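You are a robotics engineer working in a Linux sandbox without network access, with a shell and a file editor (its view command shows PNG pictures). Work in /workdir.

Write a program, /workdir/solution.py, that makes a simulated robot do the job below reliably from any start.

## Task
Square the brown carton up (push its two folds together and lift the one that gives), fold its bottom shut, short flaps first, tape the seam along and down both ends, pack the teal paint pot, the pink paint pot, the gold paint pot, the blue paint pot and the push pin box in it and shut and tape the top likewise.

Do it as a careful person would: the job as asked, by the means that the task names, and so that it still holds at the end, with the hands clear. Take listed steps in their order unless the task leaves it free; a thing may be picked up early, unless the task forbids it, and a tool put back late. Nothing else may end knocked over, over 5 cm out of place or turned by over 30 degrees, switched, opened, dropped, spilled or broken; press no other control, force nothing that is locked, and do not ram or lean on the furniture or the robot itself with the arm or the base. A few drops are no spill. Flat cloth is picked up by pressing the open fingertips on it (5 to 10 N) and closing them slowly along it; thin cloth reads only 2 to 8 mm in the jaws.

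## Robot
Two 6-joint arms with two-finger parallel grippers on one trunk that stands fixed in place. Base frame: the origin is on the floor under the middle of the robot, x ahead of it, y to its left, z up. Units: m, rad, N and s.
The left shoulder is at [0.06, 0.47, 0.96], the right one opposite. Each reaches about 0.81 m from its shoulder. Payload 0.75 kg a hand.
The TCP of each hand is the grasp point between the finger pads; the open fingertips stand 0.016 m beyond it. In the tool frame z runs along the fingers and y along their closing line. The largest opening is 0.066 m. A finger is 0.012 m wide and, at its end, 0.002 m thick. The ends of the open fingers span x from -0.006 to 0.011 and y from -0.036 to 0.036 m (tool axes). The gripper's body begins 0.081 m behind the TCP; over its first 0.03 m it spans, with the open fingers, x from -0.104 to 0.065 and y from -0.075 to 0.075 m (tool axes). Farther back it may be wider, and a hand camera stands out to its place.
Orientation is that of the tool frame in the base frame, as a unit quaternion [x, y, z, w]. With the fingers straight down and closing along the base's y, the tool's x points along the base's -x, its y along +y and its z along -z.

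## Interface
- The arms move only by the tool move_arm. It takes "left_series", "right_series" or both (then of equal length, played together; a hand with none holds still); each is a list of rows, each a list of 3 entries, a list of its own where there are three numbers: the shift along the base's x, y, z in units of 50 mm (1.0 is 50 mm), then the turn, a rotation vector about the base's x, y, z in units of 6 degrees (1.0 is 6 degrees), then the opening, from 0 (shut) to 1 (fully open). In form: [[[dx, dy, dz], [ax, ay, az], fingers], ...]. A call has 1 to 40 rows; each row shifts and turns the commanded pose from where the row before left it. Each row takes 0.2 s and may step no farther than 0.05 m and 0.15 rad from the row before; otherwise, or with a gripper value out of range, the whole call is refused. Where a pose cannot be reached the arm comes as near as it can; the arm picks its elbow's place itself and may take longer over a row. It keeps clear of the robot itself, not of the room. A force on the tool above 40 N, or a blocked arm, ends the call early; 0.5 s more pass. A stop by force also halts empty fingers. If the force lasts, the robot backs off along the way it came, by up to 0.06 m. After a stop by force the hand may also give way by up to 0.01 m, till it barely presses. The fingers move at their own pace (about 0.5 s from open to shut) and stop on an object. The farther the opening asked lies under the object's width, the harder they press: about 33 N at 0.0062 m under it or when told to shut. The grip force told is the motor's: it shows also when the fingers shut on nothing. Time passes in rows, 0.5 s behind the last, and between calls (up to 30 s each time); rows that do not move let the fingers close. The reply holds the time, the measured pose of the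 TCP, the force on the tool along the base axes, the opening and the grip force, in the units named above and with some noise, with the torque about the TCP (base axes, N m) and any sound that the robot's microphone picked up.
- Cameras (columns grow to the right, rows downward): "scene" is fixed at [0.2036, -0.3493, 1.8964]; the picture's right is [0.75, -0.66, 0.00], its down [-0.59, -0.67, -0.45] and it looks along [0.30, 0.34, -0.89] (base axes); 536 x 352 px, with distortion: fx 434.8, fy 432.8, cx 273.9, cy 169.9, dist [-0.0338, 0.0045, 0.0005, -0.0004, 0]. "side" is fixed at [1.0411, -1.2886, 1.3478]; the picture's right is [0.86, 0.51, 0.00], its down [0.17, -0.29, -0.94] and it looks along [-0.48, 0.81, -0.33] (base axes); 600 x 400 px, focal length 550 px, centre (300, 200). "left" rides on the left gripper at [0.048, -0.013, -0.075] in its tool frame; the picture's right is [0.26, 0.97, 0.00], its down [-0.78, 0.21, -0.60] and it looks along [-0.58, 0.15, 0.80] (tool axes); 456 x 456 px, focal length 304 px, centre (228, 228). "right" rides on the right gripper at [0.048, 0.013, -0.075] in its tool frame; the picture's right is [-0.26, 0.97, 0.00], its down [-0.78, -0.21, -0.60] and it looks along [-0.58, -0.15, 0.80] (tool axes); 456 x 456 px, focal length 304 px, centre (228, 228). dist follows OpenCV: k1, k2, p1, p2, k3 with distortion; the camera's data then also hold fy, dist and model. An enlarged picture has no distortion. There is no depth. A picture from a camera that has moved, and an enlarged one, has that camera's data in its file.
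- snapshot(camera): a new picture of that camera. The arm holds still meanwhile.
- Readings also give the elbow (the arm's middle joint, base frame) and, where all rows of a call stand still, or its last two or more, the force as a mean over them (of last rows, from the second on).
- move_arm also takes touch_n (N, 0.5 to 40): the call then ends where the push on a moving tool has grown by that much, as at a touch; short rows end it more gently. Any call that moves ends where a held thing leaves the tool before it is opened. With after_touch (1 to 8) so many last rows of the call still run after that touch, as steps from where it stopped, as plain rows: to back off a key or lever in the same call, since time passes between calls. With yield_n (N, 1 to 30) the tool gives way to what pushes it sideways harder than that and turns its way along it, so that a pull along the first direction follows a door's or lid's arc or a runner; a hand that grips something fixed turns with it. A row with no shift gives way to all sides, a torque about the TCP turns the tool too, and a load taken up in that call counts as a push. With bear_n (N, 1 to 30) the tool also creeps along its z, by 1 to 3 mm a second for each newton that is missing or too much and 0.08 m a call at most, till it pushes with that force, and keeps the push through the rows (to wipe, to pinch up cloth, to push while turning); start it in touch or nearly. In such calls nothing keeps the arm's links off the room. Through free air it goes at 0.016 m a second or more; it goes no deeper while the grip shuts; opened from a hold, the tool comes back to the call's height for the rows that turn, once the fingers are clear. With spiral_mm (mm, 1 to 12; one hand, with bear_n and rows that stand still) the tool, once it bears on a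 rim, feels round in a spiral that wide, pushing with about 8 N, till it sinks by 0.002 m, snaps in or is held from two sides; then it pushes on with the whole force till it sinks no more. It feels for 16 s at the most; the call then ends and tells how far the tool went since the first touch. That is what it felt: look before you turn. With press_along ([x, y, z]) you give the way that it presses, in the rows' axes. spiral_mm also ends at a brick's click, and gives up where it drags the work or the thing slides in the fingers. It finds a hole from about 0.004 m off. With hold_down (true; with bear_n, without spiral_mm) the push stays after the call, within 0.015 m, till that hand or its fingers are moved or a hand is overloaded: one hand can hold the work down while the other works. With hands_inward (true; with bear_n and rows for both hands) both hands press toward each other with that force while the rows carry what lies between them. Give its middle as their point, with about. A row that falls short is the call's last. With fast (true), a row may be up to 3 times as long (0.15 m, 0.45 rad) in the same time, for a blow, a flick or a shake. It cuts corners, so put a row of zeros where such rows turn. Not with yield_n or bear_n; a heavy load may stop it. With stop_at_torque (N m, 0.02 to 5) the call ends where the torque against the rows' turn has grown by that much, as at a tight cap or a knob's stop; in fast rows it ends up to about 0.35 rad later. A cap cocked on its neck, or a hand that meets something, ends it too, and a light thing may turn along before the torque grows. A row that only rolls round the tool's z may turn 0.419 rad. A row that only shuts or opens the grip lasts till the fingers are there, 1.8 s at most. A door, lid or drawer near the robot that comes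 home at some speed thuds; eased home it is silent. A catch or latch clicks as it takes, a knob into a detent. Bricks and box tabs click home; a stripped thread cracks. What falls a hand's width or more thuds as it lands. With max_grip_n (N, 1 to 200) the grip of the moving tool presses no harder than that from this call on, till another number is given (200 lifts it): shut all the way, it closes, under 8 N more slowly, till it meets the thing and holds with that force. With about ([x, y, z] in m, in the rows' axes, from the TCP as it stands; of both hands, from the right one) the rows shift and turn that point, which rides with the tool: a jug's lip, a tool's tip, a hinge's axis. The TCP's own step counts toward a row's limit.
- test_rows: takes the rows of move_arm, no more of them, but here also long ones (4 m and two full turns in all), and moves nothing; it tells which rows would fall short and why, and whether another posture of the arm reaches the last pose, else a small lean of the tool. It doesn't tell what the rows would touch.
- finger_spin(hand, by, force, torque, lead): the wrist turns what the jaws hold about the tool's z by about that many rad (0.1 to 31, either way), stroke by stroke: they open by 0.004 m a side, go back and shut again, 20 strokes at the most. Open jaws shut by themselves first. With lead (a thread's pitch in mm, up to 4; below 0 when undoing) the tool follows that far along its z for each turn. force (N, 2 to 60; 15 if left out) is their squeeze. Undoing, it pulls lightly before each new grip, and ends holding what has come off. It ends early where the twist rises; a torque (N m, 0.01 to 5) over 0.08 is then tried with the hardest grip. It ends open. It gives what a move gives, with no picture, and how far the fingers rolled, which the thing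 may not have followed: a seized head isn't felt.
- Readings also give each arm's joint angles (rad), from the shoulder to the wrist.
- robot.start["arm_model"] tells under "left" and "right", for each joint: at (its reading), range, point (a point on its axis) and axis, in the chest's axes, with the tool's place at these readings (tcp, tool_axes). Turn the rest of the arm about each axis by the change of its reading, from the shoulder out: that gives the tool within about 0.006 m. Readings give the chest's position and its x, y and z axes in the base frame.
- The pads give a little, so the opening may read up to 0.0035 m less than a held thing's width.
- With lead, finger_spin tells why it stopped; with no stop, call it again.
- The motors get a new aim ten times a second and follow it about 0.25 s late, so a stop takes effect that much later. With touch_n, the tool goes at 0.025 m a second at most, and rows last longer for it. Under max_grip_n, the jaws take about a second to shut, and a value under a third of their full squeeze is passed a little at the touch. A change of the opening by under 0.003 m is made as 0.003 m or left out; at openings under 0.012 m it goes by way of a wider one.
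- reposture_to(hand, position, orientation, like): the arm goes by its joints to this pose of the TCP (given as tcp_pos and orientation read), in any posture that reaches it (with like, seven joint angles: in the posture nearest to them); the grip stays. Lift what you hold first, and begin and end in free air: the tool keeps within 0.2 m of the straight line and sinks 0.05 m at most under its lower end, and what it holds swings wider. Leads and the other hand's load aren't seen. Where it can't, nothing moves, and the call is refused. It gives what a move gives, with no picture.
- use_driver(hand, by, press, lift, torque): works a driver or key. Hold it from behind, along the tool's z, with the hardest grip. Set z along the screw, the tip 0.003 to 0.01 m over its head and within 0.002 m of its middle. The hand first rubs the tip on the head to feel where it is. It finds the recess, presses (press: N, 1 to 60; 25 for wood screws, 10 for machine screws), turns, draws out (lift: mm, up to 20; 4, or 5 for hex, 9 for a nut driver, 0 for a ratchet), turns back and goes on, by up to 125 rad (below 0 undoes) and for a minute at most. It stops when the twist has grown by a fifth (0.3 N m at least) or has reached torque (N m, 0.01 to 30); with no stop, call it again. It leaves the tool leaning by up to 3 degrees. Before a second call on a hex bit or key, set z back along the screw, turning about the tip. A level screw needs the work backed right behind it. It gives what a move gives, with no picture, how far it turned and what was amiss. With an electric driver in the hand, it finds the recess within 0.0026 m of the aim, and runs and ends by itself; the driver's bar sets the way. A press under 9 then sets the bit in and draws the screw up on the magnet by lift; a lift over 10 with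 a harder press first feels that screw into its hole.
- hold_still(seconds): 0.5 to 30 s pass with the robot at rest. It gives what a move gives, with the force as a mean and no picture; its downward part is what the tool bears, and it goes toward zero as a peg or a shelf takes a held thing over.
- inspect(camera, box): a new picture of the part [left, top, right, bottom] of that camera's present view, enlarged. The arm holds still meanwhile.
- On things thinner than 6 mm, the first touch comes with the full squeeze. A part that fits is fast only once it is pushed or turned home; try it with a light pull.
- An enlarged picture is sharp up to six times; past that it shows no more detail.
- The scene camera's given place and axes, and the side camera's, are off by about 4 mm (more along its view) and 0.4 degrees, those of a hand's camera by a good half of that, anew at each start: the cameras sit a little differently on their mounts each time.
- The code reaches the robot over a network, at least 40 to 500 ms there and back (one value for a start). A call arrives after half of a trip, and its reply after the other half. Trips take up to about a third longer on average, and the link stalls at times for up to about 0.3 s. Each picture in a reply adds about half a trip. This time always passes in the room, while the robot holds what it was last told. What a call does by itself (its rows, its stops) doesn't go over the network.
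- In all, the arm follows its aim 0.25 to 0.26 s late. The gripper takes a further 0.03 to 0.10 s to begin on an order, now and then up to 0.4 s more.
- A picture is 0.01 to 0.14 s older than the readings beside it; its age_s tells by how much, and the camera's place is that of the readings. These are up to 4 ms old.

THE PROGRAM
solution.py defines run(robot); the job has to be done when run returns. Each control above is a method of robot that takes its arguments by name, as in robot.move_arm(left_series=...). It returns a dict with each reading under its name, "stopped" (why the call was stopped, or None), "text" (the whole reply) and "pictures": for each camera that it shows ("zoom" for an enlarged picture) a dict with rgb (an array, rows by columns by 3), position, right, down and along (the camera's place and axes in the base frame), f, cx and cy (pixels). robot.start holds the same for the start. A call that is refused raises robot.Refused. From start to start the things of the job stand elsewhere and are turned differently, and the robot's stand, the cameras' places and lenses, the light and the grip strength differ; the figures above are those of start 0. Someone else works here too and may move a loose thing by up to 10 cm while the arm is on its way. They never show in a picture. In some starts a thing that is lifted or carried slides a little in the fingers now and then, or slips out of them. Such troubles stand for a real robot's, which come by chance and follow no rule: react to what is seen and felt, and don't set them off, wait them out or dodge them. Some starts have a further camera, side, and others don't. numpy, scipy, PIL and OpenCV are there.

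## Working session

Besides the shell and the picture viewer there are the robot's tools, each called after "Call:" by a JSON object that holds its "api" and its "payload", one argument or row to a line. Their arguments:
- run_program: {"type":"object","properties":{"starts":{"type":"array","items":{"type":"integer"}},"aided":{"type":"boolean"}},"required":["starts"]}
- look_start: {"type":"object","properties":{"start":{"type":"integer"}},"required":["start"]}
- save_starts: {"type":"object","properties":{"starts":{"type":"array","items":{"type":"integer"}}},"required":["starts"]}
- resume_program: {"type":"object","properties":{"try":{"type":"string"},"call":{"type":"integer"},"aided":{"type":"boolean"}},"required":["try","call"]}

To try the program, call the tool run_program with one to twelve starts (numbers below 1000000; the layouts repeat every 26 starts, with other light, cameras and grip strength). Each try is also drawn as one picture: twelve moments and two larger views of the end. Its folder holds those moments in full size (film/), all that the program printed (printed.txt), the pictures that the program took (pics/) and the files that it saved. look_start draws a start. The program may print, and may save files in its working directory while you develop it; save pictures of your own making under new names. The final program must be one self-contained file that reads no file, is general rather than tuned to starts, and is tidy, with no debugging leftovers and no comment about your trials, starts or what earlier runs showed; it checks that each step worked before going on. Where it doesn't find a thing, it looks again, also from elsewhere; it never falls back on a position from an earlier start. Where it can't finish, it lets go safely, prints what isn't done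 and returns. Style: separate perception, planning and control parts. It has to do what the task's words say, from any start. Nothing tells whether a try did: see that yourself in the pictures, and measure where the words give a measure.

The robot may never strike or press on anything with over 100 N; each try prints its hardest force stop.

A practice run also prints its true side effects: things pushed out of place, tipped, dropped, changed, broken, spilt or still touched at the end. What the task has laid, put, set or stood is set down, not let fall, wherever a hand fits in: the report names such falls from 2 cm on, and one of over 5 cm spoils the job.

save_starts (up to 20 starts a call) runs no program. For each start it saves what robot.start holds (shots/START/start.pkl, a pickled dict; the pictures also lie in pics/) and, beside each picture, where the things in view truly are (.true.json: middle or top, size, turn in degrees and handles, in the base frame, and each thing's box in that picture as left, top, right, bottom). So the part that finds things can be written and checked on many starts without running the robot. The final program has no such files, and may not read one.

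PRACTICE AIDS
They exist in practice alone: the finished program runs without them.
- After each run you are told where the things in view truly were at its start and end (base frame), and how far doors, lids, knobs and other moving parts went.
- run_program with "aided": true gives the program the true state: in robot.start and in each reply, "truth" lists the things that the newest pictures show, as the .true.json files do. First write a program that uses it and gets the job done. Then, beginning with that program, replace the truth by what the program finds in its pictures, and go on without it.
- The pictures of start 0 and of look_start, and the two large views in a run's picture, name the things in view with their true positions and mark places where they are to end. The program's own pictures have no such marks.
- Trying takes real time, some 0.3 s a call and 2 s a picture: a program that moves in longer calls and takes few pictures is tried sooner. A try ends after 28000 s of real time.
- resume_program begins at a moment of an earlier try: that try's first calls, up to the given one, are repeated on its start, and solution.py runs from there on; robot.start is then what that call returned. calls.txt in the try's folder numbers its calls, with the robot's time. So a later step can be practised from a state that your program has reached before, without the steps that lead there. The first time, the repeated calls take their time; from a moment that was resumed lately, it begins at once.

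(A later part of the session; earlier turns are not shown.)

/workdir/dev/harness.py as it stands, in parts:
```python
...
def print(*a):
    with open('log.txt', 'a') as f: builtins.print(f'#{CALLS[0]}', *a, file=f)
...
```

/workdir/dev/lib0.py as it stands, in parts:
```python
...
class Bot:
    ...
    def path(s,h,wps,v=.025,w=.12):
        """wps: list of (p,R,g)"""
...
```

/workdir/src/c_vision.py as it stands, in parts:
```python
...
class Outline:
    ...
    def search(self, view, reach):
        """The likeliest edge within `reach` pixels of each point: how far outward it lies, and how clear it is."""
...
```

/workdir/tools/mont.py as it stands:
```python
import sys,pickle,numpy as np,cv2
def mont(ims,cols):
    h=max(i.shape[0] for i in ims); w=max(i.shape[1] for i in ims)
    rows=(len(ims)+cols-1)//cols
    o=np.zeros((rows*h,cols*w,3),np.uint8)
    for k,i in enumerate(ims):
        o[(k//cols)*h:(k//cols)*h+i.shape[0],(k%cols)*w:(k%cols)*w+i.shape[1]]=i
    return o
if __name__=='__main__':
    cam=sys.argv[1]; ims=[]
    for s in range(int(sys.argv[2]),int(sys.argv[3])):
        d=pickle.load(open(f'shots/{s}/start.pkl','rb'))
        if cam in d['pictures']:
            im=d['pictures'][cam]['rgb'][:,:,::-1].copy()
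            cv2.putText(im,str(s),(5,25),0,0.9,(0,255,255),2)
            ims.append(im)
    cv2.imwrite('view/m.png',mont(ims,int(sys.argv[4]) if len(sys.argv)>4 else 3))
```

```bash
cd /workdir; python3 - <<'E'
import glob,re
for d in sorted(glob.glob('runs/13[4-7]*')):
    prev=None
    for l in open(d+'/log.txt'):
        m=re.search(r'track (\S+) (\S+) (\S+) .*\[(.*)\]',l)
        if m:
            f=[int(x) for x in m.group(4).split(',')]
            v=float(m.group(2))
            if max(f[1:])>f[0]+2 or (prev and abs(v-prev)>3): print(d[5:],l.strip(),prev)
            prev=v
E
cat src/c_vision.py | sed -n 1,187p
```

```text
136_start33 #419    track 2.9 -37.3 -0.9 -56 -18 -21 [23, 20, 26, 12, 16] -37.4
136_start33 #425    track 2.5 -30.7 2.5 -56 -18 -21 [15, 21, 18, 13, 20] -37.3
136_start33 #426    track 2.9 -31.9 3.1 -56 -18 -21 [21, 18, 24, 12, 20] -30.7
136_start33 #443    track 3.9 -33.9 3.1 -56 -18 -20 [18, 15, 22, 15, 12] -33.6
137_start30 #366    track 2.7 -35.8 -0.4 -56 -18 -20 [29, 27, 32, 23, 23] -35.8
137_start30 #390    track 2.8 -32.5 5.8 -56 -18 -21 [16, 20, 18, 15, 13] -32.8
137_start30 #391    track 0.1 -18.1 6.5 -56 -18 -21 [14, 18, 17, 20, 11] -32.5
137_start30 #394    track -2.3 -18.6 7.2 -56 -18 -21 [22, 15, 26, 25, 19] -18.1
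137_start30 #405    track -0.6 -33.9 6.6 -56 -18 -21 [14, 16, 20, 15, 23] -18.9


# ======================================================================================
# Perception: pictures, and fitting models to their edges
# ======================================================================================

TABLE_RGB = vec(0.505, 0.563, 0.636)
DARK = 0.13                         # darker pixels tell nothing
COLOURS = {  # hue, how far it may stray, least and most saturation, least brightness
    "card": (33, 14, 0.24, 0.85, 0.10), "tape": (29, 12, 0.53, 1.0, 0.15), "red": (2, 12, 0.40, 1.0, 0.18),
    "hub": (3, 12, 0.42, 1.0, 0.18), "teal": (183, 16, 0.45, 1.0, 0.25), "pink": (330, 20, 0.33, 1.0, 0.30),
    "gold": (47, 13, 0.50, 1.0, 0.35), "blue": (214, 14, 0.47, 1.0, 0.25), "purple": (275, 38, 0.14, 1.0, 0.12),
    "table": (213, 25, 0.11, 0.42, 0.15), "print": (35, 30, 0.0, 0.9, 0.15), "paper": (0, 200, -1, 0.11, 0.3)}


def likeness(rgb, colour):
    """How much pixels (RGB, 0 to 1) look like a named colour, from 0 to 1."""
    hue, stray, palest, deepest, darkest = COLOURS[colour]
    hsv = cv2.cvtColor(np.float32(rgb).reshape(-1, 1, 3), cv2.COLOR_RGB2HSV).reshape(rgb.shape)
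    off = np.abs((hsv[..., 0] - hue + 180) % 360 - 180)
    margins = ((stray - off) / 6, (hsv[..., 1] - palest) / 0.08, (deepest - hsv[..., 1]) / 0.08 + (deepest == 1),
               (hsv[..., 2] - darkest) / 0.05)
    like = np.clip(np.minimum.reduce(margins) + 0.5, 0, 1)
    return np.maximum(like, likeness(rgb, "paper")) if colour == "print" else like


class View:
    """A picture with its camera (x right, y down, z ahead), and the balls of the robot that hide parts of it.

    `wobble` tells how far the camera may be turned from the pose that is given.
    """

    def __init__(self, picture, pose, hiding=(np.zeros((0, 3)), np.zeros(0)), gain=1.0, wobble=0.0):
        self.rgb = cv2.GaussianBlur(np.float32(picture["rgb"] / 255 * gain), (0, 0), 0.8)
        self.pose, self.hiding, self.wobble = pose, hiding, wobble
        self.focal, self.centre = picture["f"], vec(picture["cx"], picture["cy"]) - 0.5
        self.size = vec(*self.rgb.shape[1::-1])

    def project(self, points, pose=None):
        """Pixel places and depths."""
        local = (pose or self.pose).inverse()(points)
        return self.centre + self.focal * local[..., :2] / np.maximum(local[..., 2:], 1e-4), local[..., 2]

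    def rays(self, pixels, pose=None):
        flat = (np.asarray(pixels, float) - self.centre) / self.focal
        return np.concatenate([flat, np.ones_like(flat[..., :1])], -1) @ (pose or self.pose).R.T

    def at_height(self, pixels, z):
        rays = self.rays(pixels)
        return self.pose.p + rays * (z - self.pose.p[2]) / rays[..., 2:]

    def colours_at(self, pixels):
        grid = np.float32(pixels).reshape(-1, pixels.shape[-2], 2)
        return cv2.remap(self.rgb, grid, None, cv2.INTER_LINEAR).reshape(pixels.shape[:-1] + (3,))

    def shows(self, points, pose=None, border=3):
        """Which points lie in the picture and are not hidden by the robot."""
        pixels, depth = self.project(points, pose)
        seen = (depth > 0.02) & np.all((pixels > border) & (pixels < self.size - 1 - border), -1)
        way, balls = self.rays(pixels) * depth[..., None], self.hiding[0] - self.pose.p
        length = np.linalg.norm(way, axis=-1, keepdims=True)
        along = (way / length) @ balls.T
        aside = (balls ** 2).sum(-1) - along ** 2
        return seen & ~np.any((along > 0) & (along < length) & (aside < self.hiding[1] ** 2), -1)


def prism_edges(corners):
    """The edges of a prism of half height 1 over a polygon: their ends and the normals of the faces beside them."""
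    following = np.roll(corners, -1, 0)
    sides = np.c_[following[:, 1] - corners[:, 1], corners[:, 0] - following[:, 0], np.zeros(len(corners))]
    edges = []
    for a, b, side, before in zip(corners, following, sides, np.roll(sides, 1, 0)):
        edges += [((*a, z), (*b, z), side, UP * z) for z in (-1, 1)] + [((*a, -1), (*a, 1), side, before)]
    return np.array(edges, float).transpose(1, 0, 2)


CUBOID_EDGES = prism_edges(np.array([(1, 1), (-1, 1), (-1, -1), (1, -1)]))
DRUM_EDGES = prism_edges(np.array([(math.cos(a), math.sin(a)) for a in np.arange(32) * np.pi / 16]))


class Outline:
    """Points on the visible outlines of coloured boxes, each with the way out of its box in the picture."""

    def __init__(self, view, camera, boxes, spacing=9.0):
        found = [self.of_box(view, camera, box, spacing) + (i,) for i, box in enumerate(boxes.list) if box.colour]
        local, along = (np.vstack([f[k] for f in found]) for k in (0, 1))
        index = np.concatenate([np.full(len(f[0]), f[2]) for f in found])
        points = np.einsum("nij,nj->ni", boxes.R[index], local) + boxes.p[index]
        outward = np.cross(along, points - camera.p)
        outward *= np.sign(np.einsum("ni,ni->n", outward, points - boxes.p[index]))[:, None]
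        normal = (outward @ camera.R)[:, :2]
        normal /= np.linalg.norm(normal, axis=1, keepdims=True) + 1e-12
        pixels, depth = view.project(points, camera)
        hidden = boxes.pierced(camera.p, points)
        hidden[np.arange(len(index)), index] = np.inf
        keep = view.shows(points, camera) & ((1 - hidden.min(1)) * depth < 0.001)
        beyond = boxes.pierced(camera.p, camera.p + view.rays(pixels + 2.5 * normal, camera) * depth[:, None])
        behind, step = beyond.argmin(1), (beyond.min(1) - 1) * depth
        colours = np.array([box.colour or "" for box in boxes.list])
        inner = np.isfinite(step) & (colours[behind] == colours[index])
        faces = np.einsum("bij,bj->bi", boxes.R, np.eye(3)[boxes.half.argmin(1)])
        flush = np.abs(np.einsum("ni,ni->n", faces[behind], faces[index])) > 0.9
        keep &= ~(inner & flush & (step < 0.012))
        keep &= view.colours_at(pixels + 3 * normal).max(-1) > DARK
        self.local, self.index, self.normal, self.inner = local[keep], index[keep], normal[keep], inner[keep]
        self.pixels, self.depth, self.colour = pixels[keep], depth[keep], colours[index[keep]]

    @staticmethod
    def of_box(view, camera, box, spacing):
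        a, b, one, other = DRUM_EDGES if box.drum else CUBOID_EDGES
        eye = box.pose.inverse()(camera.p) / box.half
        rim = (((eye - a) * one).sum(1) > 0) != (((eye - a) * other).sum(1) > 0)
        a, b = a[rim] * box.half, b[rim] * box.half
        step = max(spacing * np.linalg.norm(box.pose.p - camera.p) / view.focal, 0.003)
        counts = np.maximum(np.round(np.linalg.norm(b - a, axis=1) / step).astype(int), int(box.drum))
        edge = np.repeat(np.arange(len(a)), counts)
        share = (np.arange(len(edge)) - np.repeat(np.cumsum(counts) - counts, counts) + 0.5) / counts[edge]
        return a[edge] + (b - a)[edge] * share[:, None], (b - a)[edge] @ box.pose.R.T

    def points(self, boxes):
        return np.einsum("nij,nj->ni", boxes.R[self.index], self.local) + boxes.p[self.index]

    def search(self, view, reach):
        """The likeliest edge within `reach` pixels of each point: how far outward it lies, and how clear it is."""
        offsets = np.arange(-math.ceil(reach.max()) - 4, math.ceil(reach.max()) + 5)
        along = self.normal[:, ::-1] * (-1, 1)
        line = self.pixels[:, None] + offsets[:, None] * self.normal[:, None]
        profile = sum(view.colours_at(line + k * along[:, None]) for k in (-2, 0, 2)) / 3
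        like = np.zeros(profile.shape[:2])
        for colour in set(self.colour):
            like[self.colour == colour] = likeness(profile[self.colour == colour], colour)
        change = np.linalg.norm(profile[:, 2:] - profile[:, :-2], axis=-1)[:, 2:-2]
        inside, outside = like[:, :-6], like[:, 6:]
        brightness = profile.max(-1)
        fits = np.where(self.inner[:, None], inside * outside, inside * (1 - outside) * (brightness[:, 6:] > DARK))
        clear = fits * np.minimum(change / (0.25 * brightness[:, 3:-3] + 0.02), 1 + change)
        offsets = offsets[3:-3]
        inside_picture = np.all((line[:, 3:-3] > 3) & (line[:, 3:-3] < view.size - 4), -1)
        peak = (change[:, 1:-1] >= change[:, :-2]) & (change[:, 1:-1] > change[:, 2:]) & inside_picture[:, 1:-1]
        near = np.exp(-(offsets[1:-1] / reach[:, None]) ** 2) * (np.abs(offsets[1:-1]) <= reach[:, None])
        score = peak * clear[:, 1:-1] * near
        rows, best = np.arange(len(score)), score.argmax(1) + 1
        low, top, high = (change[rows, best + k] for k in (-1, 0, 1))
        shift = np.clip(0.5 * (high - low) / (2 * top - low - high + 1e-9), -0.5, 0.5)
        return offsets[best] + shift, np.minimum(clear[rows, best], 1) * (score.max(1) > 0.05)


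class Fit:
    """The numbers of a model that make its outline lie on the edges in some views.

    `model(x)` gives the boxes and the pose of each view's camera; `spread` tells how far each number may be off.
    """

    def __init__(self, views, model, guess, spread, rounds=7):
        guess, spread = np.array(guess, float), np.array(spread, float)
        self.x, doubt = guess.copy(), np.diag(spread ** 2)
        for _ in range(rounds):
            slopes, offsets, clear, widths, grain, inner = self.measure(views, model, spread, doubt)
            self.seen = len(offsets)
            step = np.zeros(len(guess))
            for narrowing in (1.0, 0.6, 0.35, 0.2, 0.12, 0.0):
                scale = np.maximum(widths * narrowing, 0.8 * grain)
                weight = clear * np.where(inner, 0.3, 1) / (1 + ((offsets - slopes @ step) / scale) ** 2) ** 2 / scale ** 2
                self.knowledge = slopes.T @ (slopes * weight[:, None]) / 6
                step = np.linalg.solve(self.knowledge + np.diag(spread ** -2.0),
                                       slopes.T @ (weight * offsets) / 6 + (guess - self.x) / spread ** 2)
            self.x += step
            self.doubt = np.linalg.inv(self.knowledge + np.diag(spread ** -2.0))
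            doubt = doubt * 0.3 + self.doubt
        close = (np.abs(offsets - slopes @ step) < 2 * grain) & (clear > 0.15)
        self.matched = int(close.sum())
        self.share = float(close[~inner].sum() / max((~inner).sum(), 1))

    def measure(self, views, model, spread, doubt):
        boxes, cameras = model(self.x)
        nudged = [model(self.x + nudge) for nudge in np.diag(spread * 1e-3)]
        columns = [(np.zeros((0, len(spread))), *np.zeros((4, 0)), np.zeros(0, bool))]
        for k, view in enumerate(views):
            outline = Outline(view, cameras[k], boxes)
            if not len(outline.index):
                continue
            moved = np.array([view.project(outline.points(b), c[k])[0] - outline.pixels for b, c in nudged])
            slopes = np.einsum("pni,ni->np", moved, outline.normal) / (spread * 1e-3)
            grain = np.clip(0.001 * view.focal / outline.depth, 1, 8)
            widths = np.clip(np.sqrt(np.einsum("np,pq,nq->n", slopes, doubt, slopes)), 1.5 * grain, 35)
            columns.append((slopes, *outline.search(view, 2 * widths + 1), widths, grain, outline.inner))
        return (np.concatenate(column) for column in zip(*columns))
```

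```bash
cd /workdir; ls runs/137_start30/pics | tail -50 | tr '\n' ' '; cat tools/dv.py; cat tools/z.py
```

```text
418_right.json 418_right.png 419_zoom.json 419_zoom.png 421_right.json 421_right.png 423_right.json 423_right.png 425_right.json 425_right.png 427_right.json 427_right.png 429_right.json 429_right.png 431_right.json 431_right.png 433_right.json 433_right.png 435_right.json 435_right.png 436_right.json 436_right.png 437_zoom.json 437_zoom.png 439_right.json 439_right.png 441_right.json 441_right.png 443_right.json 443_right.png 445_right.json 445_right.png 450_right.json 450_right.png 454_right.json 454_right.png 455_zoom.json 455_zoom.png 462_right.json 462_right.png 465_zoom.json 465_zoom.png 466_zoom.json 466_zoom.png 469_left.json 469_left.png 471_zoom.json 471_zoom.png 473_right.json 473_right.png """helpers for offline work with the sources"""
import sys,pickle,json,glob,time,os
sys.path.insert(0,'/workdir/tools')
from mont import mont
for f in sorted(glob.glob('/workdir/src/*.py')): exec(compile(open(f).read(),f,'exec'))
np.set_printoptions(precision=3,suppress=True,linewidth=200)
campose=camera_pose
def truths(s):
    T={}
    for f in glob.glob(f'/workdir/shots/{s}/pics/*.true.json'):
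        for t in json.load(open(f))['things']: T[t['name']]=t
    return T
def drawfit(view,cam,boxes,im=None,gain=1.2):
    im=np.clip(view.rgb[...,::-1]*255*gain,0,255).astype('uint8').copy() if im is None else im
    o=Outline(view,cam,boxes)
    if len(o.index):
        off,cl=o.search(view,np.full(len(o.index),4.))
        for p,i,d,c in zip(o.pixels,o.inner,off,cl):
            cv2.circle(im,tuple(int(round(v*8)) for v in p),10,((255,128,0) if i else (0,255,0)) if abs(d)<2 and c>.15 else (0,0,255),-1,cv2.LINE_AA,3)
    return im
def layout(s):
    D=pickle.load(open('/workdir/view/worlds.pkl','rb'))[s]; w=World()
    for n,(x,y,a) in D.items():
        w.put(flat_carton(x,y,a,.74) if n==CARTON else Thing(n,Pose.on_level(x,y,.74+GUN_MIDDLE*(n==GUN),a)))
    return w
LAYOUTS=list(range(14))+[20]
LK={h:Linkage(h) for h in HANDS}
class U_(pickle.Unpickler):
    def persistent_load(s, i): return None if i=='robot' else globals()[i]
def load(run,pat): return U_(open(sorted(glob.glob(f'/workdir/runs/{run}*/{pat}'))[0],'rb')).load()
def show(views,thing,around,k=2,crop=True,cams=None):
    ims=[]
    for i,v in enumerate(views):
        im=cv2.resize(np.clip(v.rgb[...,::-1]*300,0,255).astype('uint8'),None,fx=k,fy=k,interpolation=cv2.INTER_CUBIC)
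        o=Outline(v,cams[i] if cams else v.pose,Boxes(thing.boxes()+[Box(b.name,b.pose,b.half,None,b.drum) for b in around]))
        if len(o.index):
            for p,inn,d,c in zip(o.pixels,o.inner,*o.search(v,np.full(len(o.index),4.))):
                cv2.circle(im,tuple(int(round(((x+.5)*k-.5)*8)) for x in p),12,((255,128,0) if inn else (0,255,0)) if abs(d)<2 and c>.15 else (255,0,255) if inn else (0,0,255),-1,cv2.LINE_AA,3)
            if crop:
                lo=np.maximum(o.pixels.min(0)-30,0).astype(int)*k; hi=(o.pixels.max(0)+30).astype(int)*k; im=im[lo[1]:hi[1],lo[0]:hi[0]]
        ims.append(im)
    return ims
import sys; sys.path.insert(0,'tools')
from mont import mont
import cv2,glob
# usage: z.py run pattern cols [scale] [from] [to]
run=sorted(glob.glob(f'runs/{sys.argv[1]}*'))[-1]
f=sorted(glob.glob(run+'/'+sys.argv[2]))
sc=float(sys.argv[4]) if len(sys.argv)>4 else 1
if len(sys.argv)>6: f=f[int(sys.argv[5]):int(sys.argv[6])]
elif len(sys.argv)>5: f=f[int(sys.argv[5]):]
print([x.split('/')[-1] for x in f])
ims=[]
for x in f:
    im=cv2.resize(cv2.imread(x),None,fx=sc,fy=sc,interpolation=cv2.INTER_AREA)
    cv2.putText(im,x.split('/')[-1][:-4],(3,14),0,0.5,(0,255,255),1)
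    ims.append(im)
import numpy as np
if not ims: ims=[np.zeros((20,20,3),"uint8")]
cv2.imwrite('view/m.png',mont(ims,int(sys.argv[3])))
```

```bash
cd /workdir; python3 - <<'E'
import sys; sys.path.insert(0,'tools')
from mont import mont
import cv2
ims=[cv2.imread(f'runs/137_start30/pics/{n}_right.png') for n in (400,431,435,436,439,443) if __import__('os').path.exists(f'runs/137_start30/pics/{n}_right.png')]
cv2.imwrite('view/m.png',mont(ims,3))
E
ls runs/137_start30/pics | grep png | sed -n '60,75p' | tr '\n' ' '
```

```text
436_right.png 437_zoom.png 439_right.png 441_right.png 443_right.png 445_right.png 450_right.png 454_right.png 455_zoom.png 462_right.png 465_zoom.png 466_zoom.png 469_left.png 471_zoom.png 473_right.png 
```

View /workdir/view/m.png

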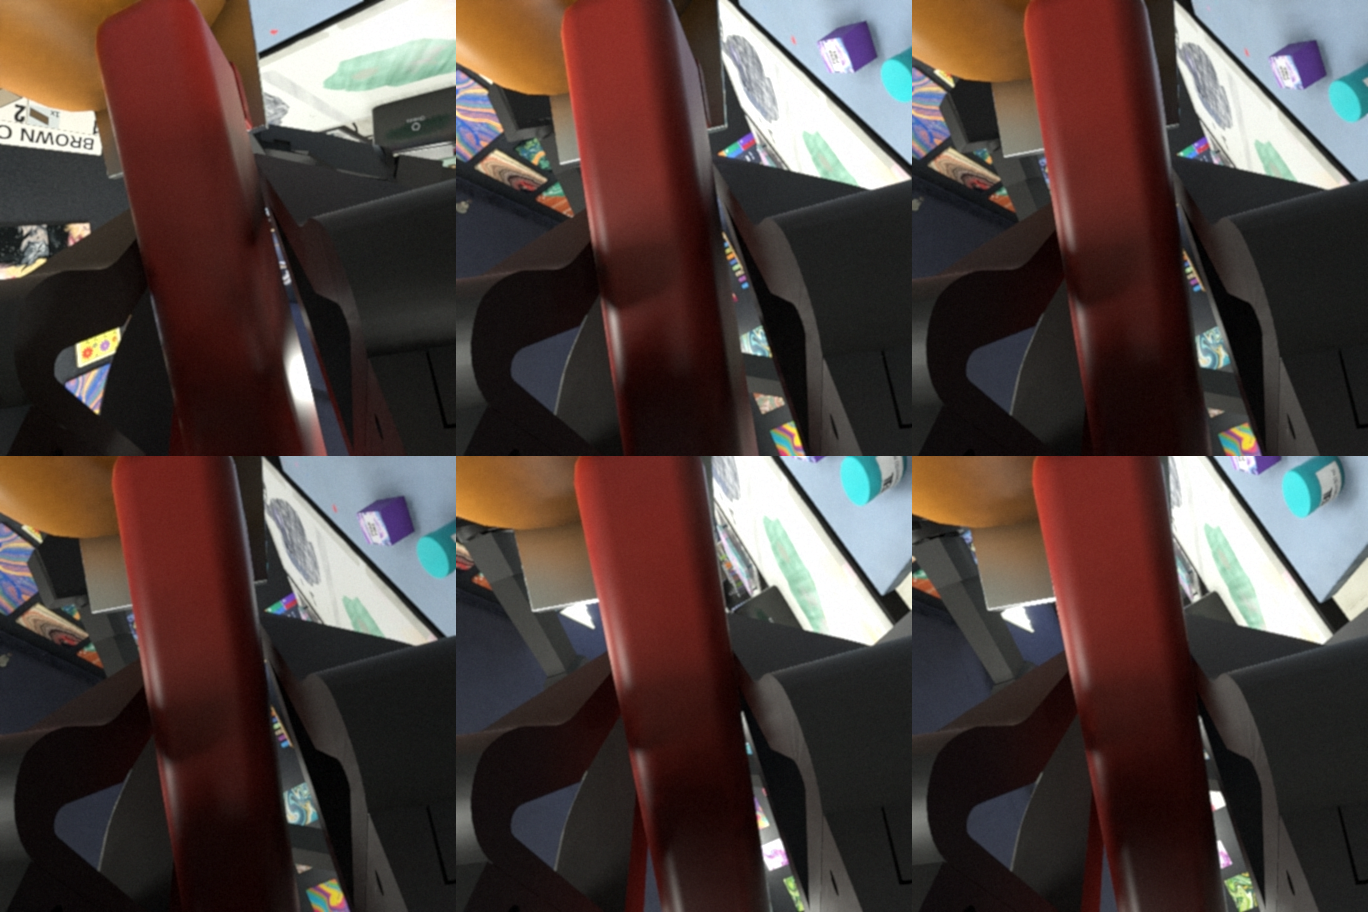

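```bash
cd /workdir; sed -n 1,290p src/f_steps.py
```

```text
# ======================================================================================
# Planning: the hands' ways for each step
# ======================================================================================

FLAT_PLACE = (0.445, 0.10, rad(-96))        # x, y and yaw of the carton while it is squared,
STAND_PLACE = (0.42, -0.02, rad(-90))       # while it is stood up,
FOLD_PLACE = (0.405, -0.02, rad(-58))       # while its short flaps are folded,
WORK_PLACE = (0.422, -0.052, rad(-32))      # while it is shut and taped,
PACK_PLACE = (0.39, 0.0, 0.0)               # and while it is packed
WORK_SPACE = [cuboid((0.2, -0.21, 0), (0.62, 0.27, 1)), cuboid((0.38, -0.275, 0), (0.52, 0.34, 1)),
              cuboid((0.2, -0.31, 0), (0.39, 0, 1)), drum(*WORK_PLACE[:2], 0.2, 0, 1)]
SQUARING = np.radians([2, 8, 16, 28, 42, 56, 70, 86])
HUNG_CORNER = rad(35)
ROLLED = rad(58)
COVERING = rad(25)                  # a long flap at this angle keeps the short ones down
FOLDED = rad(41)                    # and at this one it lies under a finger that comes down beside the seam
FOLD_OPENING, RAISE_OPENING, PINCH_OPENING, ROLL_OPENING = 0.046, 0.056, 0.04, 0.03


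def leaning(toward, angle):
    """The way down, leant toward a level direction."""
    return -UP * math.cos(angle) + toward * math.sin(angle)


def fingertips(point, axes):
    """The tool's pose with the middle of its fingertips at a point."""
    return Pose(point - axes[:, 2] * FINGERTIP, axes)


def backed(pose, by):
    return pose.shifted(-pose.R[:, 2] * by)


def pokes(leans=(0, 15, 30)):
    """Orientations of the tool for pressing down with shut fingers, each with its cost."""
    for lean in leans:
        for azimuth, roll in itertools.product(degrees(0, 360, 45) if lean else (0,), degrees(0, 180, 45)):
            yield lean / 60, tool_axes(leaning(heading(azimuth), rad(lean)), heading(roll))


def grasp(thing, lean, azimuth):
    """The tool's pose at the sides of a pot or the pin box, with the fingers leant toward an azimuth."""
    height = 0.029 if thing.name == PINS else 0.034
    return Pose(thing.pose.p + UP * height, tool_axes(leaning(heading(azimuth), lean), heading(azimuth + np.pi / 2)))


def grasp_ways(thing, lean):
    for azimuth in thing.pose.yaw + (np.radians((-90, 90)) if thing.name == PINS else degrees(0, 360, 15)):
        grip = grasp(thing, lean, azimuth)
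        yield 0, [backed(grip, 0.075), grip]


def free_spots(thing, hand, obstacles, keep_clear):
    """Places on the table, nearest first, where a thing is out of the way and can be taken from straight above."""
    spots = level_grid((0.33, -0.62), (0.62, 0.62), thing.pose.p[2], 0.025).reshape(-1, 3)
    middles = spots + UP * 0.02
    reach = np.linalg.norm((spots - SHOULDER[hand])[:, :2], axis=1)
    spots = spots[(reach < 0.56) & (Boxes(obstacles).distance(middles).min(1) > 0.075)
                  & (Boxes(keep_clear).distance(middles).min(1) > 0.05)]
    return spots[np.linalg.norm(spots - thing.pose.p, axis=1).argsort()]


def shifting_ways(thing, grip, spots, obstacles):
    """Ways to carry a thing from where it is gripped to one of some spots: just clear of the table where they are free."""
    lines = thing.pose.p + UP * 0.02 + (spots - thing.pose.p) * np.linspace(0.2, 1, 12)[:, None, None]
    free = Boxes(obstacles).distance(lines).min((0, 2)) > 0.04
    for lift, chosen in ((0.009, spots[free][:25]), (0.048, spots[:10])):
        for spot, angle in itertools.product(chosen, np.radians((0, -35, 35, -70, 70))):
            end = grip.turned(UP * angle, thing.pose.p).shifted(spot - thing.pose.p)
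            cost = np.linalg.norm(spot - thing.pose.p) * 4 + abs(angle) / 4 + lift * 30
            yield cost, [grip.shifted(UP * lift), end.shifted(UP * lift), end, backed(end, 0.06)]


def setting_ways(spots, hold):
    """Ways to set a held thing down on one of some spots."""
    for (rank, spot), yaw in itertools.product(enumerate(spots), degrees(0, 360, 30)):
        down = Pose.on_level(*spot, yaw) @ hold.inverse()
        yield rank / 12, [down.shifted(UP * 0.06), down, backed(down, 0.06)]


def sliding_ways(carton, goal, hand):
    """Ways to press on the flat carton and to take it along to its goal."""
    start = carton.wall_frame("front")
    spot = vec(-0.055 if hand == "left" else 0.2, BOARD, 0)
    gap = start.gap_to(goal.wall_frame("front"))
    for cost, axes in pokes():
        poses = [fingertips(start.moved(gap * share)(spot), axes) for share in np.linspace(0, 1, 5)]
        yield cost, [poses[0].shifted(UP * 0.1)] + poses + [poses[-1].shifted(UP * 0.05)]


def fold_way(carton, hand, slant):
    """A hand's way at its fold of the flat carton: above it, beside it, then against it at each angle of SQUARING."""
    front = carton.wall_frame("front")
    across, foot = front.R[:, 0], front.p - UP * BOARD
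    inward, poses = across if hand == "left" else -across, []
    for corner in SQUARING:
        if hand == "left":
            tilt, fold = max(rad(11), corner - rad(38)), foot - across * (HALF_LENGTH + BOARD * math.sin(corner))
        else:
            tilt, fold = slant, foot + across * (HALF_LENGTH + 0.151 * math.cos(corner) + BOARD * math.sin(corner))
            fold = fold + UP * max(0.151 * math.sin(corner) - 0.008, 0)
        tip = fold - inward * 0.006 * math.cos(tilt) + UP * 0.006 * math.sin(tilt)
        poses.append(fingertips(tip, tool_axes(leaning(inward, tilt), np.cross(UP, inward))))
    beside = poses[0].shifted(-inward * 0.008)
    return [beside.shifted(UP * 0.09), beside] + poses


def raising_ways(carton):
    """Ways to pinch the lying carton's upper bottom flap, to let the carton hang level and to stand it up."""
    flap = carton.flap_frame("back", BOTTOM, 0)
    hung = standing_carton(*STAND_PLACE, carton.wall_frame("front").p[2] - BOARD, HUNG_CORNER).flap_frame("back", BOTTOM, 0)
    for pitch, yaw in itertools.product((38, 42, 46, 50), (20, 28, 36)):
        grip = Pose((0.03, 0, 0.054), turn_about(1, -rad(yaw)) @ tool_axes(-UP, EY))
        pinch = (flap @ grip).turned(flap.R[:, 0] * rad(pitch))
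        end, inward = hung @ grip, hung.R[:, 1]
        lift = UP * 0.17 + level(end.p - pinch.p) * 0.4
        yield pitch / 30 + yaw / 150, [backed(pinch, 0.05), pinch, (flap @ grip).shifted(lift),
                                       end.shifted(UP * 0.05 + inward * 0.035), end.shifted(UP * 0.016 + inward * 0.035), end, backed(end, 0.07)]


def slid_to(carton, place):
    """The carton's states as it is slid to a place (x, y, yaw)."""
    shift, angle = level(vec(*place) - carton.pose.p), wrap(2 * (place[2] - carton.pose.yaw)) / 2
    return [carton.slid(*(shift * share)[:2], angle * share) for share in np.linspace(0, 1, int(abs(angle) / 0.2) + 2)]


def carried(carton, place, bends):
    """The carton's states as it is lifted, bent to some corner angles, carried to a place (x, y, yaw) and set down."""
    states = [carton] + [carton.changed(corner=corner) for corner in bends]
    states += slid_to(states[-1], place)[1:]
    return [carton] + [state.changed(state.pose.shifted(UP * 0.012)) for state in states] + states[-1:]


def wall_for(carton, walls, hand):
    """Of two opposite walls, the one on a hand's side."""
    return max(walls, key=lambda wall: carton.wall_frame(wall).p[1] * SHOULDER[hand][1])


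def steering_ways(cartons, wall):
    """Ways to pinch a wall's upper flap, to hold it upright and to lead the carton through a row of states."""
    end = cartons[0].upper_end
    for lean, aside in itertools.product((0, 12, -12, 24, -24), (0, -0.04, 0.04) if wall in LONG_WALLS else (0,)):
        grip = Pose((aside, 0, end * 0.057), turn_about(1, rad(lean)) @ tool_axes(-UP * end, EY))
        poses = [carton.flap_frame(wall, end, 0) @ grip for carton in cartons]
        pinch = Pose(cartons[0].flap_frame(wall, end)((aside, 0, end * 0.063)) - UP * 0.006, poses[0].R)
        yield abs(lean) / 50 + abs(aside) * 5, [pinch.shifted(UP * 0.07), pinch] + poses + [poses[-1].shifted(UP * 0.055)]


def folding_angles(carton, walls, farthest):
    """The angles through which some upper flaps are pushed, from well before they are met."""
    side = np.sign(farthest)
    first = side * (min(side * carton.flaps[wall, carton.upper_end] for wall in walls) - rad(22))
    return np.linspace(first, farthest, int(abs(farthest - first) / 0.21) + 2)


def folding_ways(carton, wall, angles):
    """Ways for shut fingertips to push an upper flap through some angles, inward or outward; they begin above it."""
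    end, side = carton.upper_end, np.sign(angles[-1] - angles[0])
    leans = (26, 12, 40) if side > 0 else (12, 0)
    levers = np.interp(angles, np.radians((0, 45, 90, 140)), (0.063, 0.06, 0.052, 0.042))
    along, inward = carton.flap_frame(wall, end, 0).R.T[:2]
    flaps = [carton.flap_frame(wall, end, angle) for angle in angles]
    for lean, skew, roll in itertools.product(leans, (0, -8, 8, -16, 16, -28, 28), degrees(0, 180, 22.5)):
        poses = []
        for angle, flap, lever in zip(angles, flaps, levers):
            fingers = unit(leaning(inward, min(rad(lean), rad(156) - angle)) + along * math.tan(rad(skew)))
            axes = tool_axes(fingers, along) @ turn_about(2, roll)
            stand_off = BOARD / 2 + np.abs(flap.R[:, 1] @ axes) @ (0.006, 0.002, 0)
            poses.append(fingertips(flap((0, -side * stand_off, end * lever)), axes))
        yield abs(lean - leans[0]) / 60 + abs(skew) / 70, [poses[0].shifted(UP * 0.06)] + poses


def folding_pushes(carton, wall, angles, down):
    """The ways to push on a flap at each angle: across it, and so much toward its hinge, which keeps the carton down."""
    end, side = carton.upper_end, np.sign(angles[-1] - angles[0])
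    return [carton.flap_frame(wall, end, angle).R @ (0, side, -down * end * max(math.cos(angle), 0)) for angle in angles]


def rolling_ways(carton, wall, angles):
    """Ways for the left hand to pinch an upper long flap by its near end, to roll it through some angles and to leave it."""
    end, upright = carton.upper_end, carton.wall_frame(wall)
    near = np.sign(upright.R[:, 0] @ (SHOULDER["left"] - upright.p))
    for lean in (70, 65, 75, 60):
        fingers = -vec(near * math.sin(rad(lean)), 0, end * math.cos(rad(lean)))
        poses = [carton.flap_frame(wall, end, angle) @ Pose((near * 0.086, 0, end * 0.052), tool_axes(fingers, EY)) for angle in angles]
        yield abs(lean - 70) / 40, [backed(poses[0], 0.055)] + poses + [backed(poses[-1], 0.05)]


def holding_ways(carton, wall, steps):
    """Ways for open fingers to hold both short flaps down near a long wall for so many steps, and to leave them."""
    along, inward = carton.wall_frame(wall).R.T[:2]
    point = carton.pose.p - inward * 0.027 + UP * (SHORT_HINGE - 0.010)
    for lean, roll in itertools.product((0, -5, 5, -10), (0, -7, 7, -14, 14)):
        down = fingertips(point, tool_axes(leaning(inward, rad(lean)), along) @ turn_about(2, rad(roll)))
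        yield abs(lean) / 40 + abs(roll) / 25, [backed(down, 0.075)] + [down] * steps + [backed(down, 0.075)]


def overturned(carton, table, sense):
    """The carton's states as it is slid straight, lifted, rolled over about the line through its long walls and set down."""
    straight = carton.slid(*(STAND_PLACE[:2] - carton.pose.p[:2]), wrap(2 * (PACK_PLACE[2] - carton.pose.yaw)) / 2).pose
    raised = Pose((*STAND_PLACE[:2], table + 0.185), straight.R)
    rolling = [raised.turned(raised.R[:, 1] * sense * angle) for angle in degrees(0, 181, 20)]
    down = Pose(upright_carton(*PACK_PLACE, table).pose.p, rolling[-1].R)
    return [carton.changed(pose) for pose in [carton.pose, straight] + rolling + [down.shifted(UP * 0.025), down]]


def clamping_ways(cartons, wall):
    """Ways for the open fingertips to bear on a long wall through a row of states. Leant much, they would not lift it."""
    lifted = cartons[0].upper_end != cartons[-1].upper_end
    for sliding, landing, aside in itertools.product(np.radians((12, 24, 36)), np.radians((12, 16)[:1 + lifted]), (0, 0.012, -0.012, 0.024, -0.024)):
        poses = []
        for carton in cartons:
            frame = carton.wall_frame(wall)
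            lean = frame.R[2, 2] * (sliding if not (lifted and poses) else landing if frame.R[2, 2] < 0 else rad(8))
            tip = frame((aside, -BOARD - 0.006 * abs(math.sin(lean)), -0.01))
            poses.append(fingertips(tip, frame.R @ turn_about(0, -lean) @ tool_axes(EY, EX)))
        yield (sliding + 2 * landing) / 3 + 12 * abs(aside), [backed(poses[0], 0.035), backed(poses[0], 0.008)] + poses + [backed(poses[-1], 0.035)]


POT_CORNER = 0.074                  # how far from the carton's middle the pots are to stand, along its length


def entries(pose):
    """Poses above the open carton from which the tool may go straight to a pose within."""
    for slant in (0, 0.5, 1):
        way = UP + level(pose.R[:, 2] / pose.R[2, 2]) * slant
        yield pose.shifted(way * 0.19)


def packing_ways(carton, name, hold):
    """Ways to lower a held thing into the carton: a pot toward a corner, the pin box into the middle."""
    if name == PINS:
        places = itertools.product((0,), (0, 0.012, -0.012, 0.024, -0.024), degrees(0, 360, 12))
    else:
        turns = np.radians((22, -22, 30, -30, 38, -38)) - math.atan2(hold.R[1, 1], hold.R[1, 0])
        places = itertools.product((0.036, -0.036, 0.041, -0.041), (0.033, -0.033), np.r_[turns, turns + np.pi])
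    for (along, across, yaw), tilt in itertools.product(places, (0, 6, -6)):
        foot = carton.floor @ Pose.on_level(along, across, 0.025 * math.sin(rad(abs(tilt))), yaw)
        down = foot @ hold.inverse()
        down = down.turned(down.R[:, 1] * rad(tilt), foot.p)
        for above in entries(down):
            yield abs(tilt) / 6, [above, down]


def nudging_ways(carton, pot):
    """Ways for the shut fingers to go down beside a packed pot and, opening there, to push it on into its corner."""
    floor = carton.floor
    along = floor.inverse()(pot.pose.p)[0]
    outward = floor.R[:, 0] * np.sign(along)
    for lean, side in itertools.product(degrees(12, 37, 4), (1, -1)):
        grip = grasp(pot, lean, floor.yaw + side * np.pi / 2).shifted(-outward * abs(along))
        start, end = grip.shifted(outward * min(abs(along) - 0.043, 0)), grip.shifted(outward * (POT_CORNER - 0.064))
        for above in entries(start):
            yield 0, [above, start, end, above]


GUN_GRIP, GUN_NOSE, GUN_CENTRE = vec(-0.052, -0.018, -0.014), vec(0.148, -0.018, -GUN_MIDDLE), vec(0.025, -0.01, 0)
GUN_TILT, GUN_OPENING, GUN_WEIGHT = rad(42), 0.054, 4.0
DEEP_GRIP = 0.021                   # a wider grip on the handle is a shallow one, in which the gun swivels
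GUN_HOLD = Pose(GUN_GRIP - (0.003, 0, 0.005), turn_about(1, -GUN_TILT) @ np.diag([1, -1, -1])).inverse()
HOLD_DOWN = 17.0


def on_its_nose(pose, angle):
    """The pose of the lying gun with its handle raised."""
    return pose.turned(pose.R[:, 1] * angle, pose(GUN_NOSE))


def raising_gun_ways(gun):
    """Ways to take the gun's handle from above and to raise it in an arc, the hand keeping its orientation."""
    for lean, pitch, yaw in itertools.product((0, 2, -2, 4, -4), (0, 6), (0, 3, -3, 6, -6, 9, -9)):
        gripped = gun.pose.turned(UP * rad(yaw), gun.pose(GUN_GRIP))
        axes = gripped.R @ turn(np.radians((lean, pitch, 0))) @ np.diag([1, -1, -1])
        arc = [Pose(on_its_nose(gripped, angle)(GUN_GRIP), axes) for angle in np.linspace(0, GUN_TILT + rad(pitch), 8)]
        yield abs(lean) / 4 + pitch / 15 + abs(yaw) / 12, [arc[0].shifted(UP * 0.11)] + arc + [arc[-1].shifted(UP * 0.06)]


def lowering_gun_ways(place, hold):
    """The other way round, for the gun as it lies in the hand."""
    tool = hold.inverse()
    tilt, grip = math.asin(tool.R[0, 2]), vec(tool.p[0] - 0.004, tool.p[1], GUN_GRIP[2])
    for yaw, pitch in itertools.product((0, 3, -3, 6, -6, 10, -10, 15, -15), (0, 6)):
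        lying, angle = place.turned(UP * rad(yaw)), tilt + rad(pitch)
        landing = on_its_nose(lying, angle) @ tool
        arc = [Pose(on_its_nose(lying, part)(grip), landing.R) for part in np.linspace(angle, rad(2), 8)[1:]]
        yield abs(yaw) / 15 + pitch / 15, [landing.shifted(UP * 0.07), landing] + arc + [arc[-1].shifted(UP * 0.11)]
```

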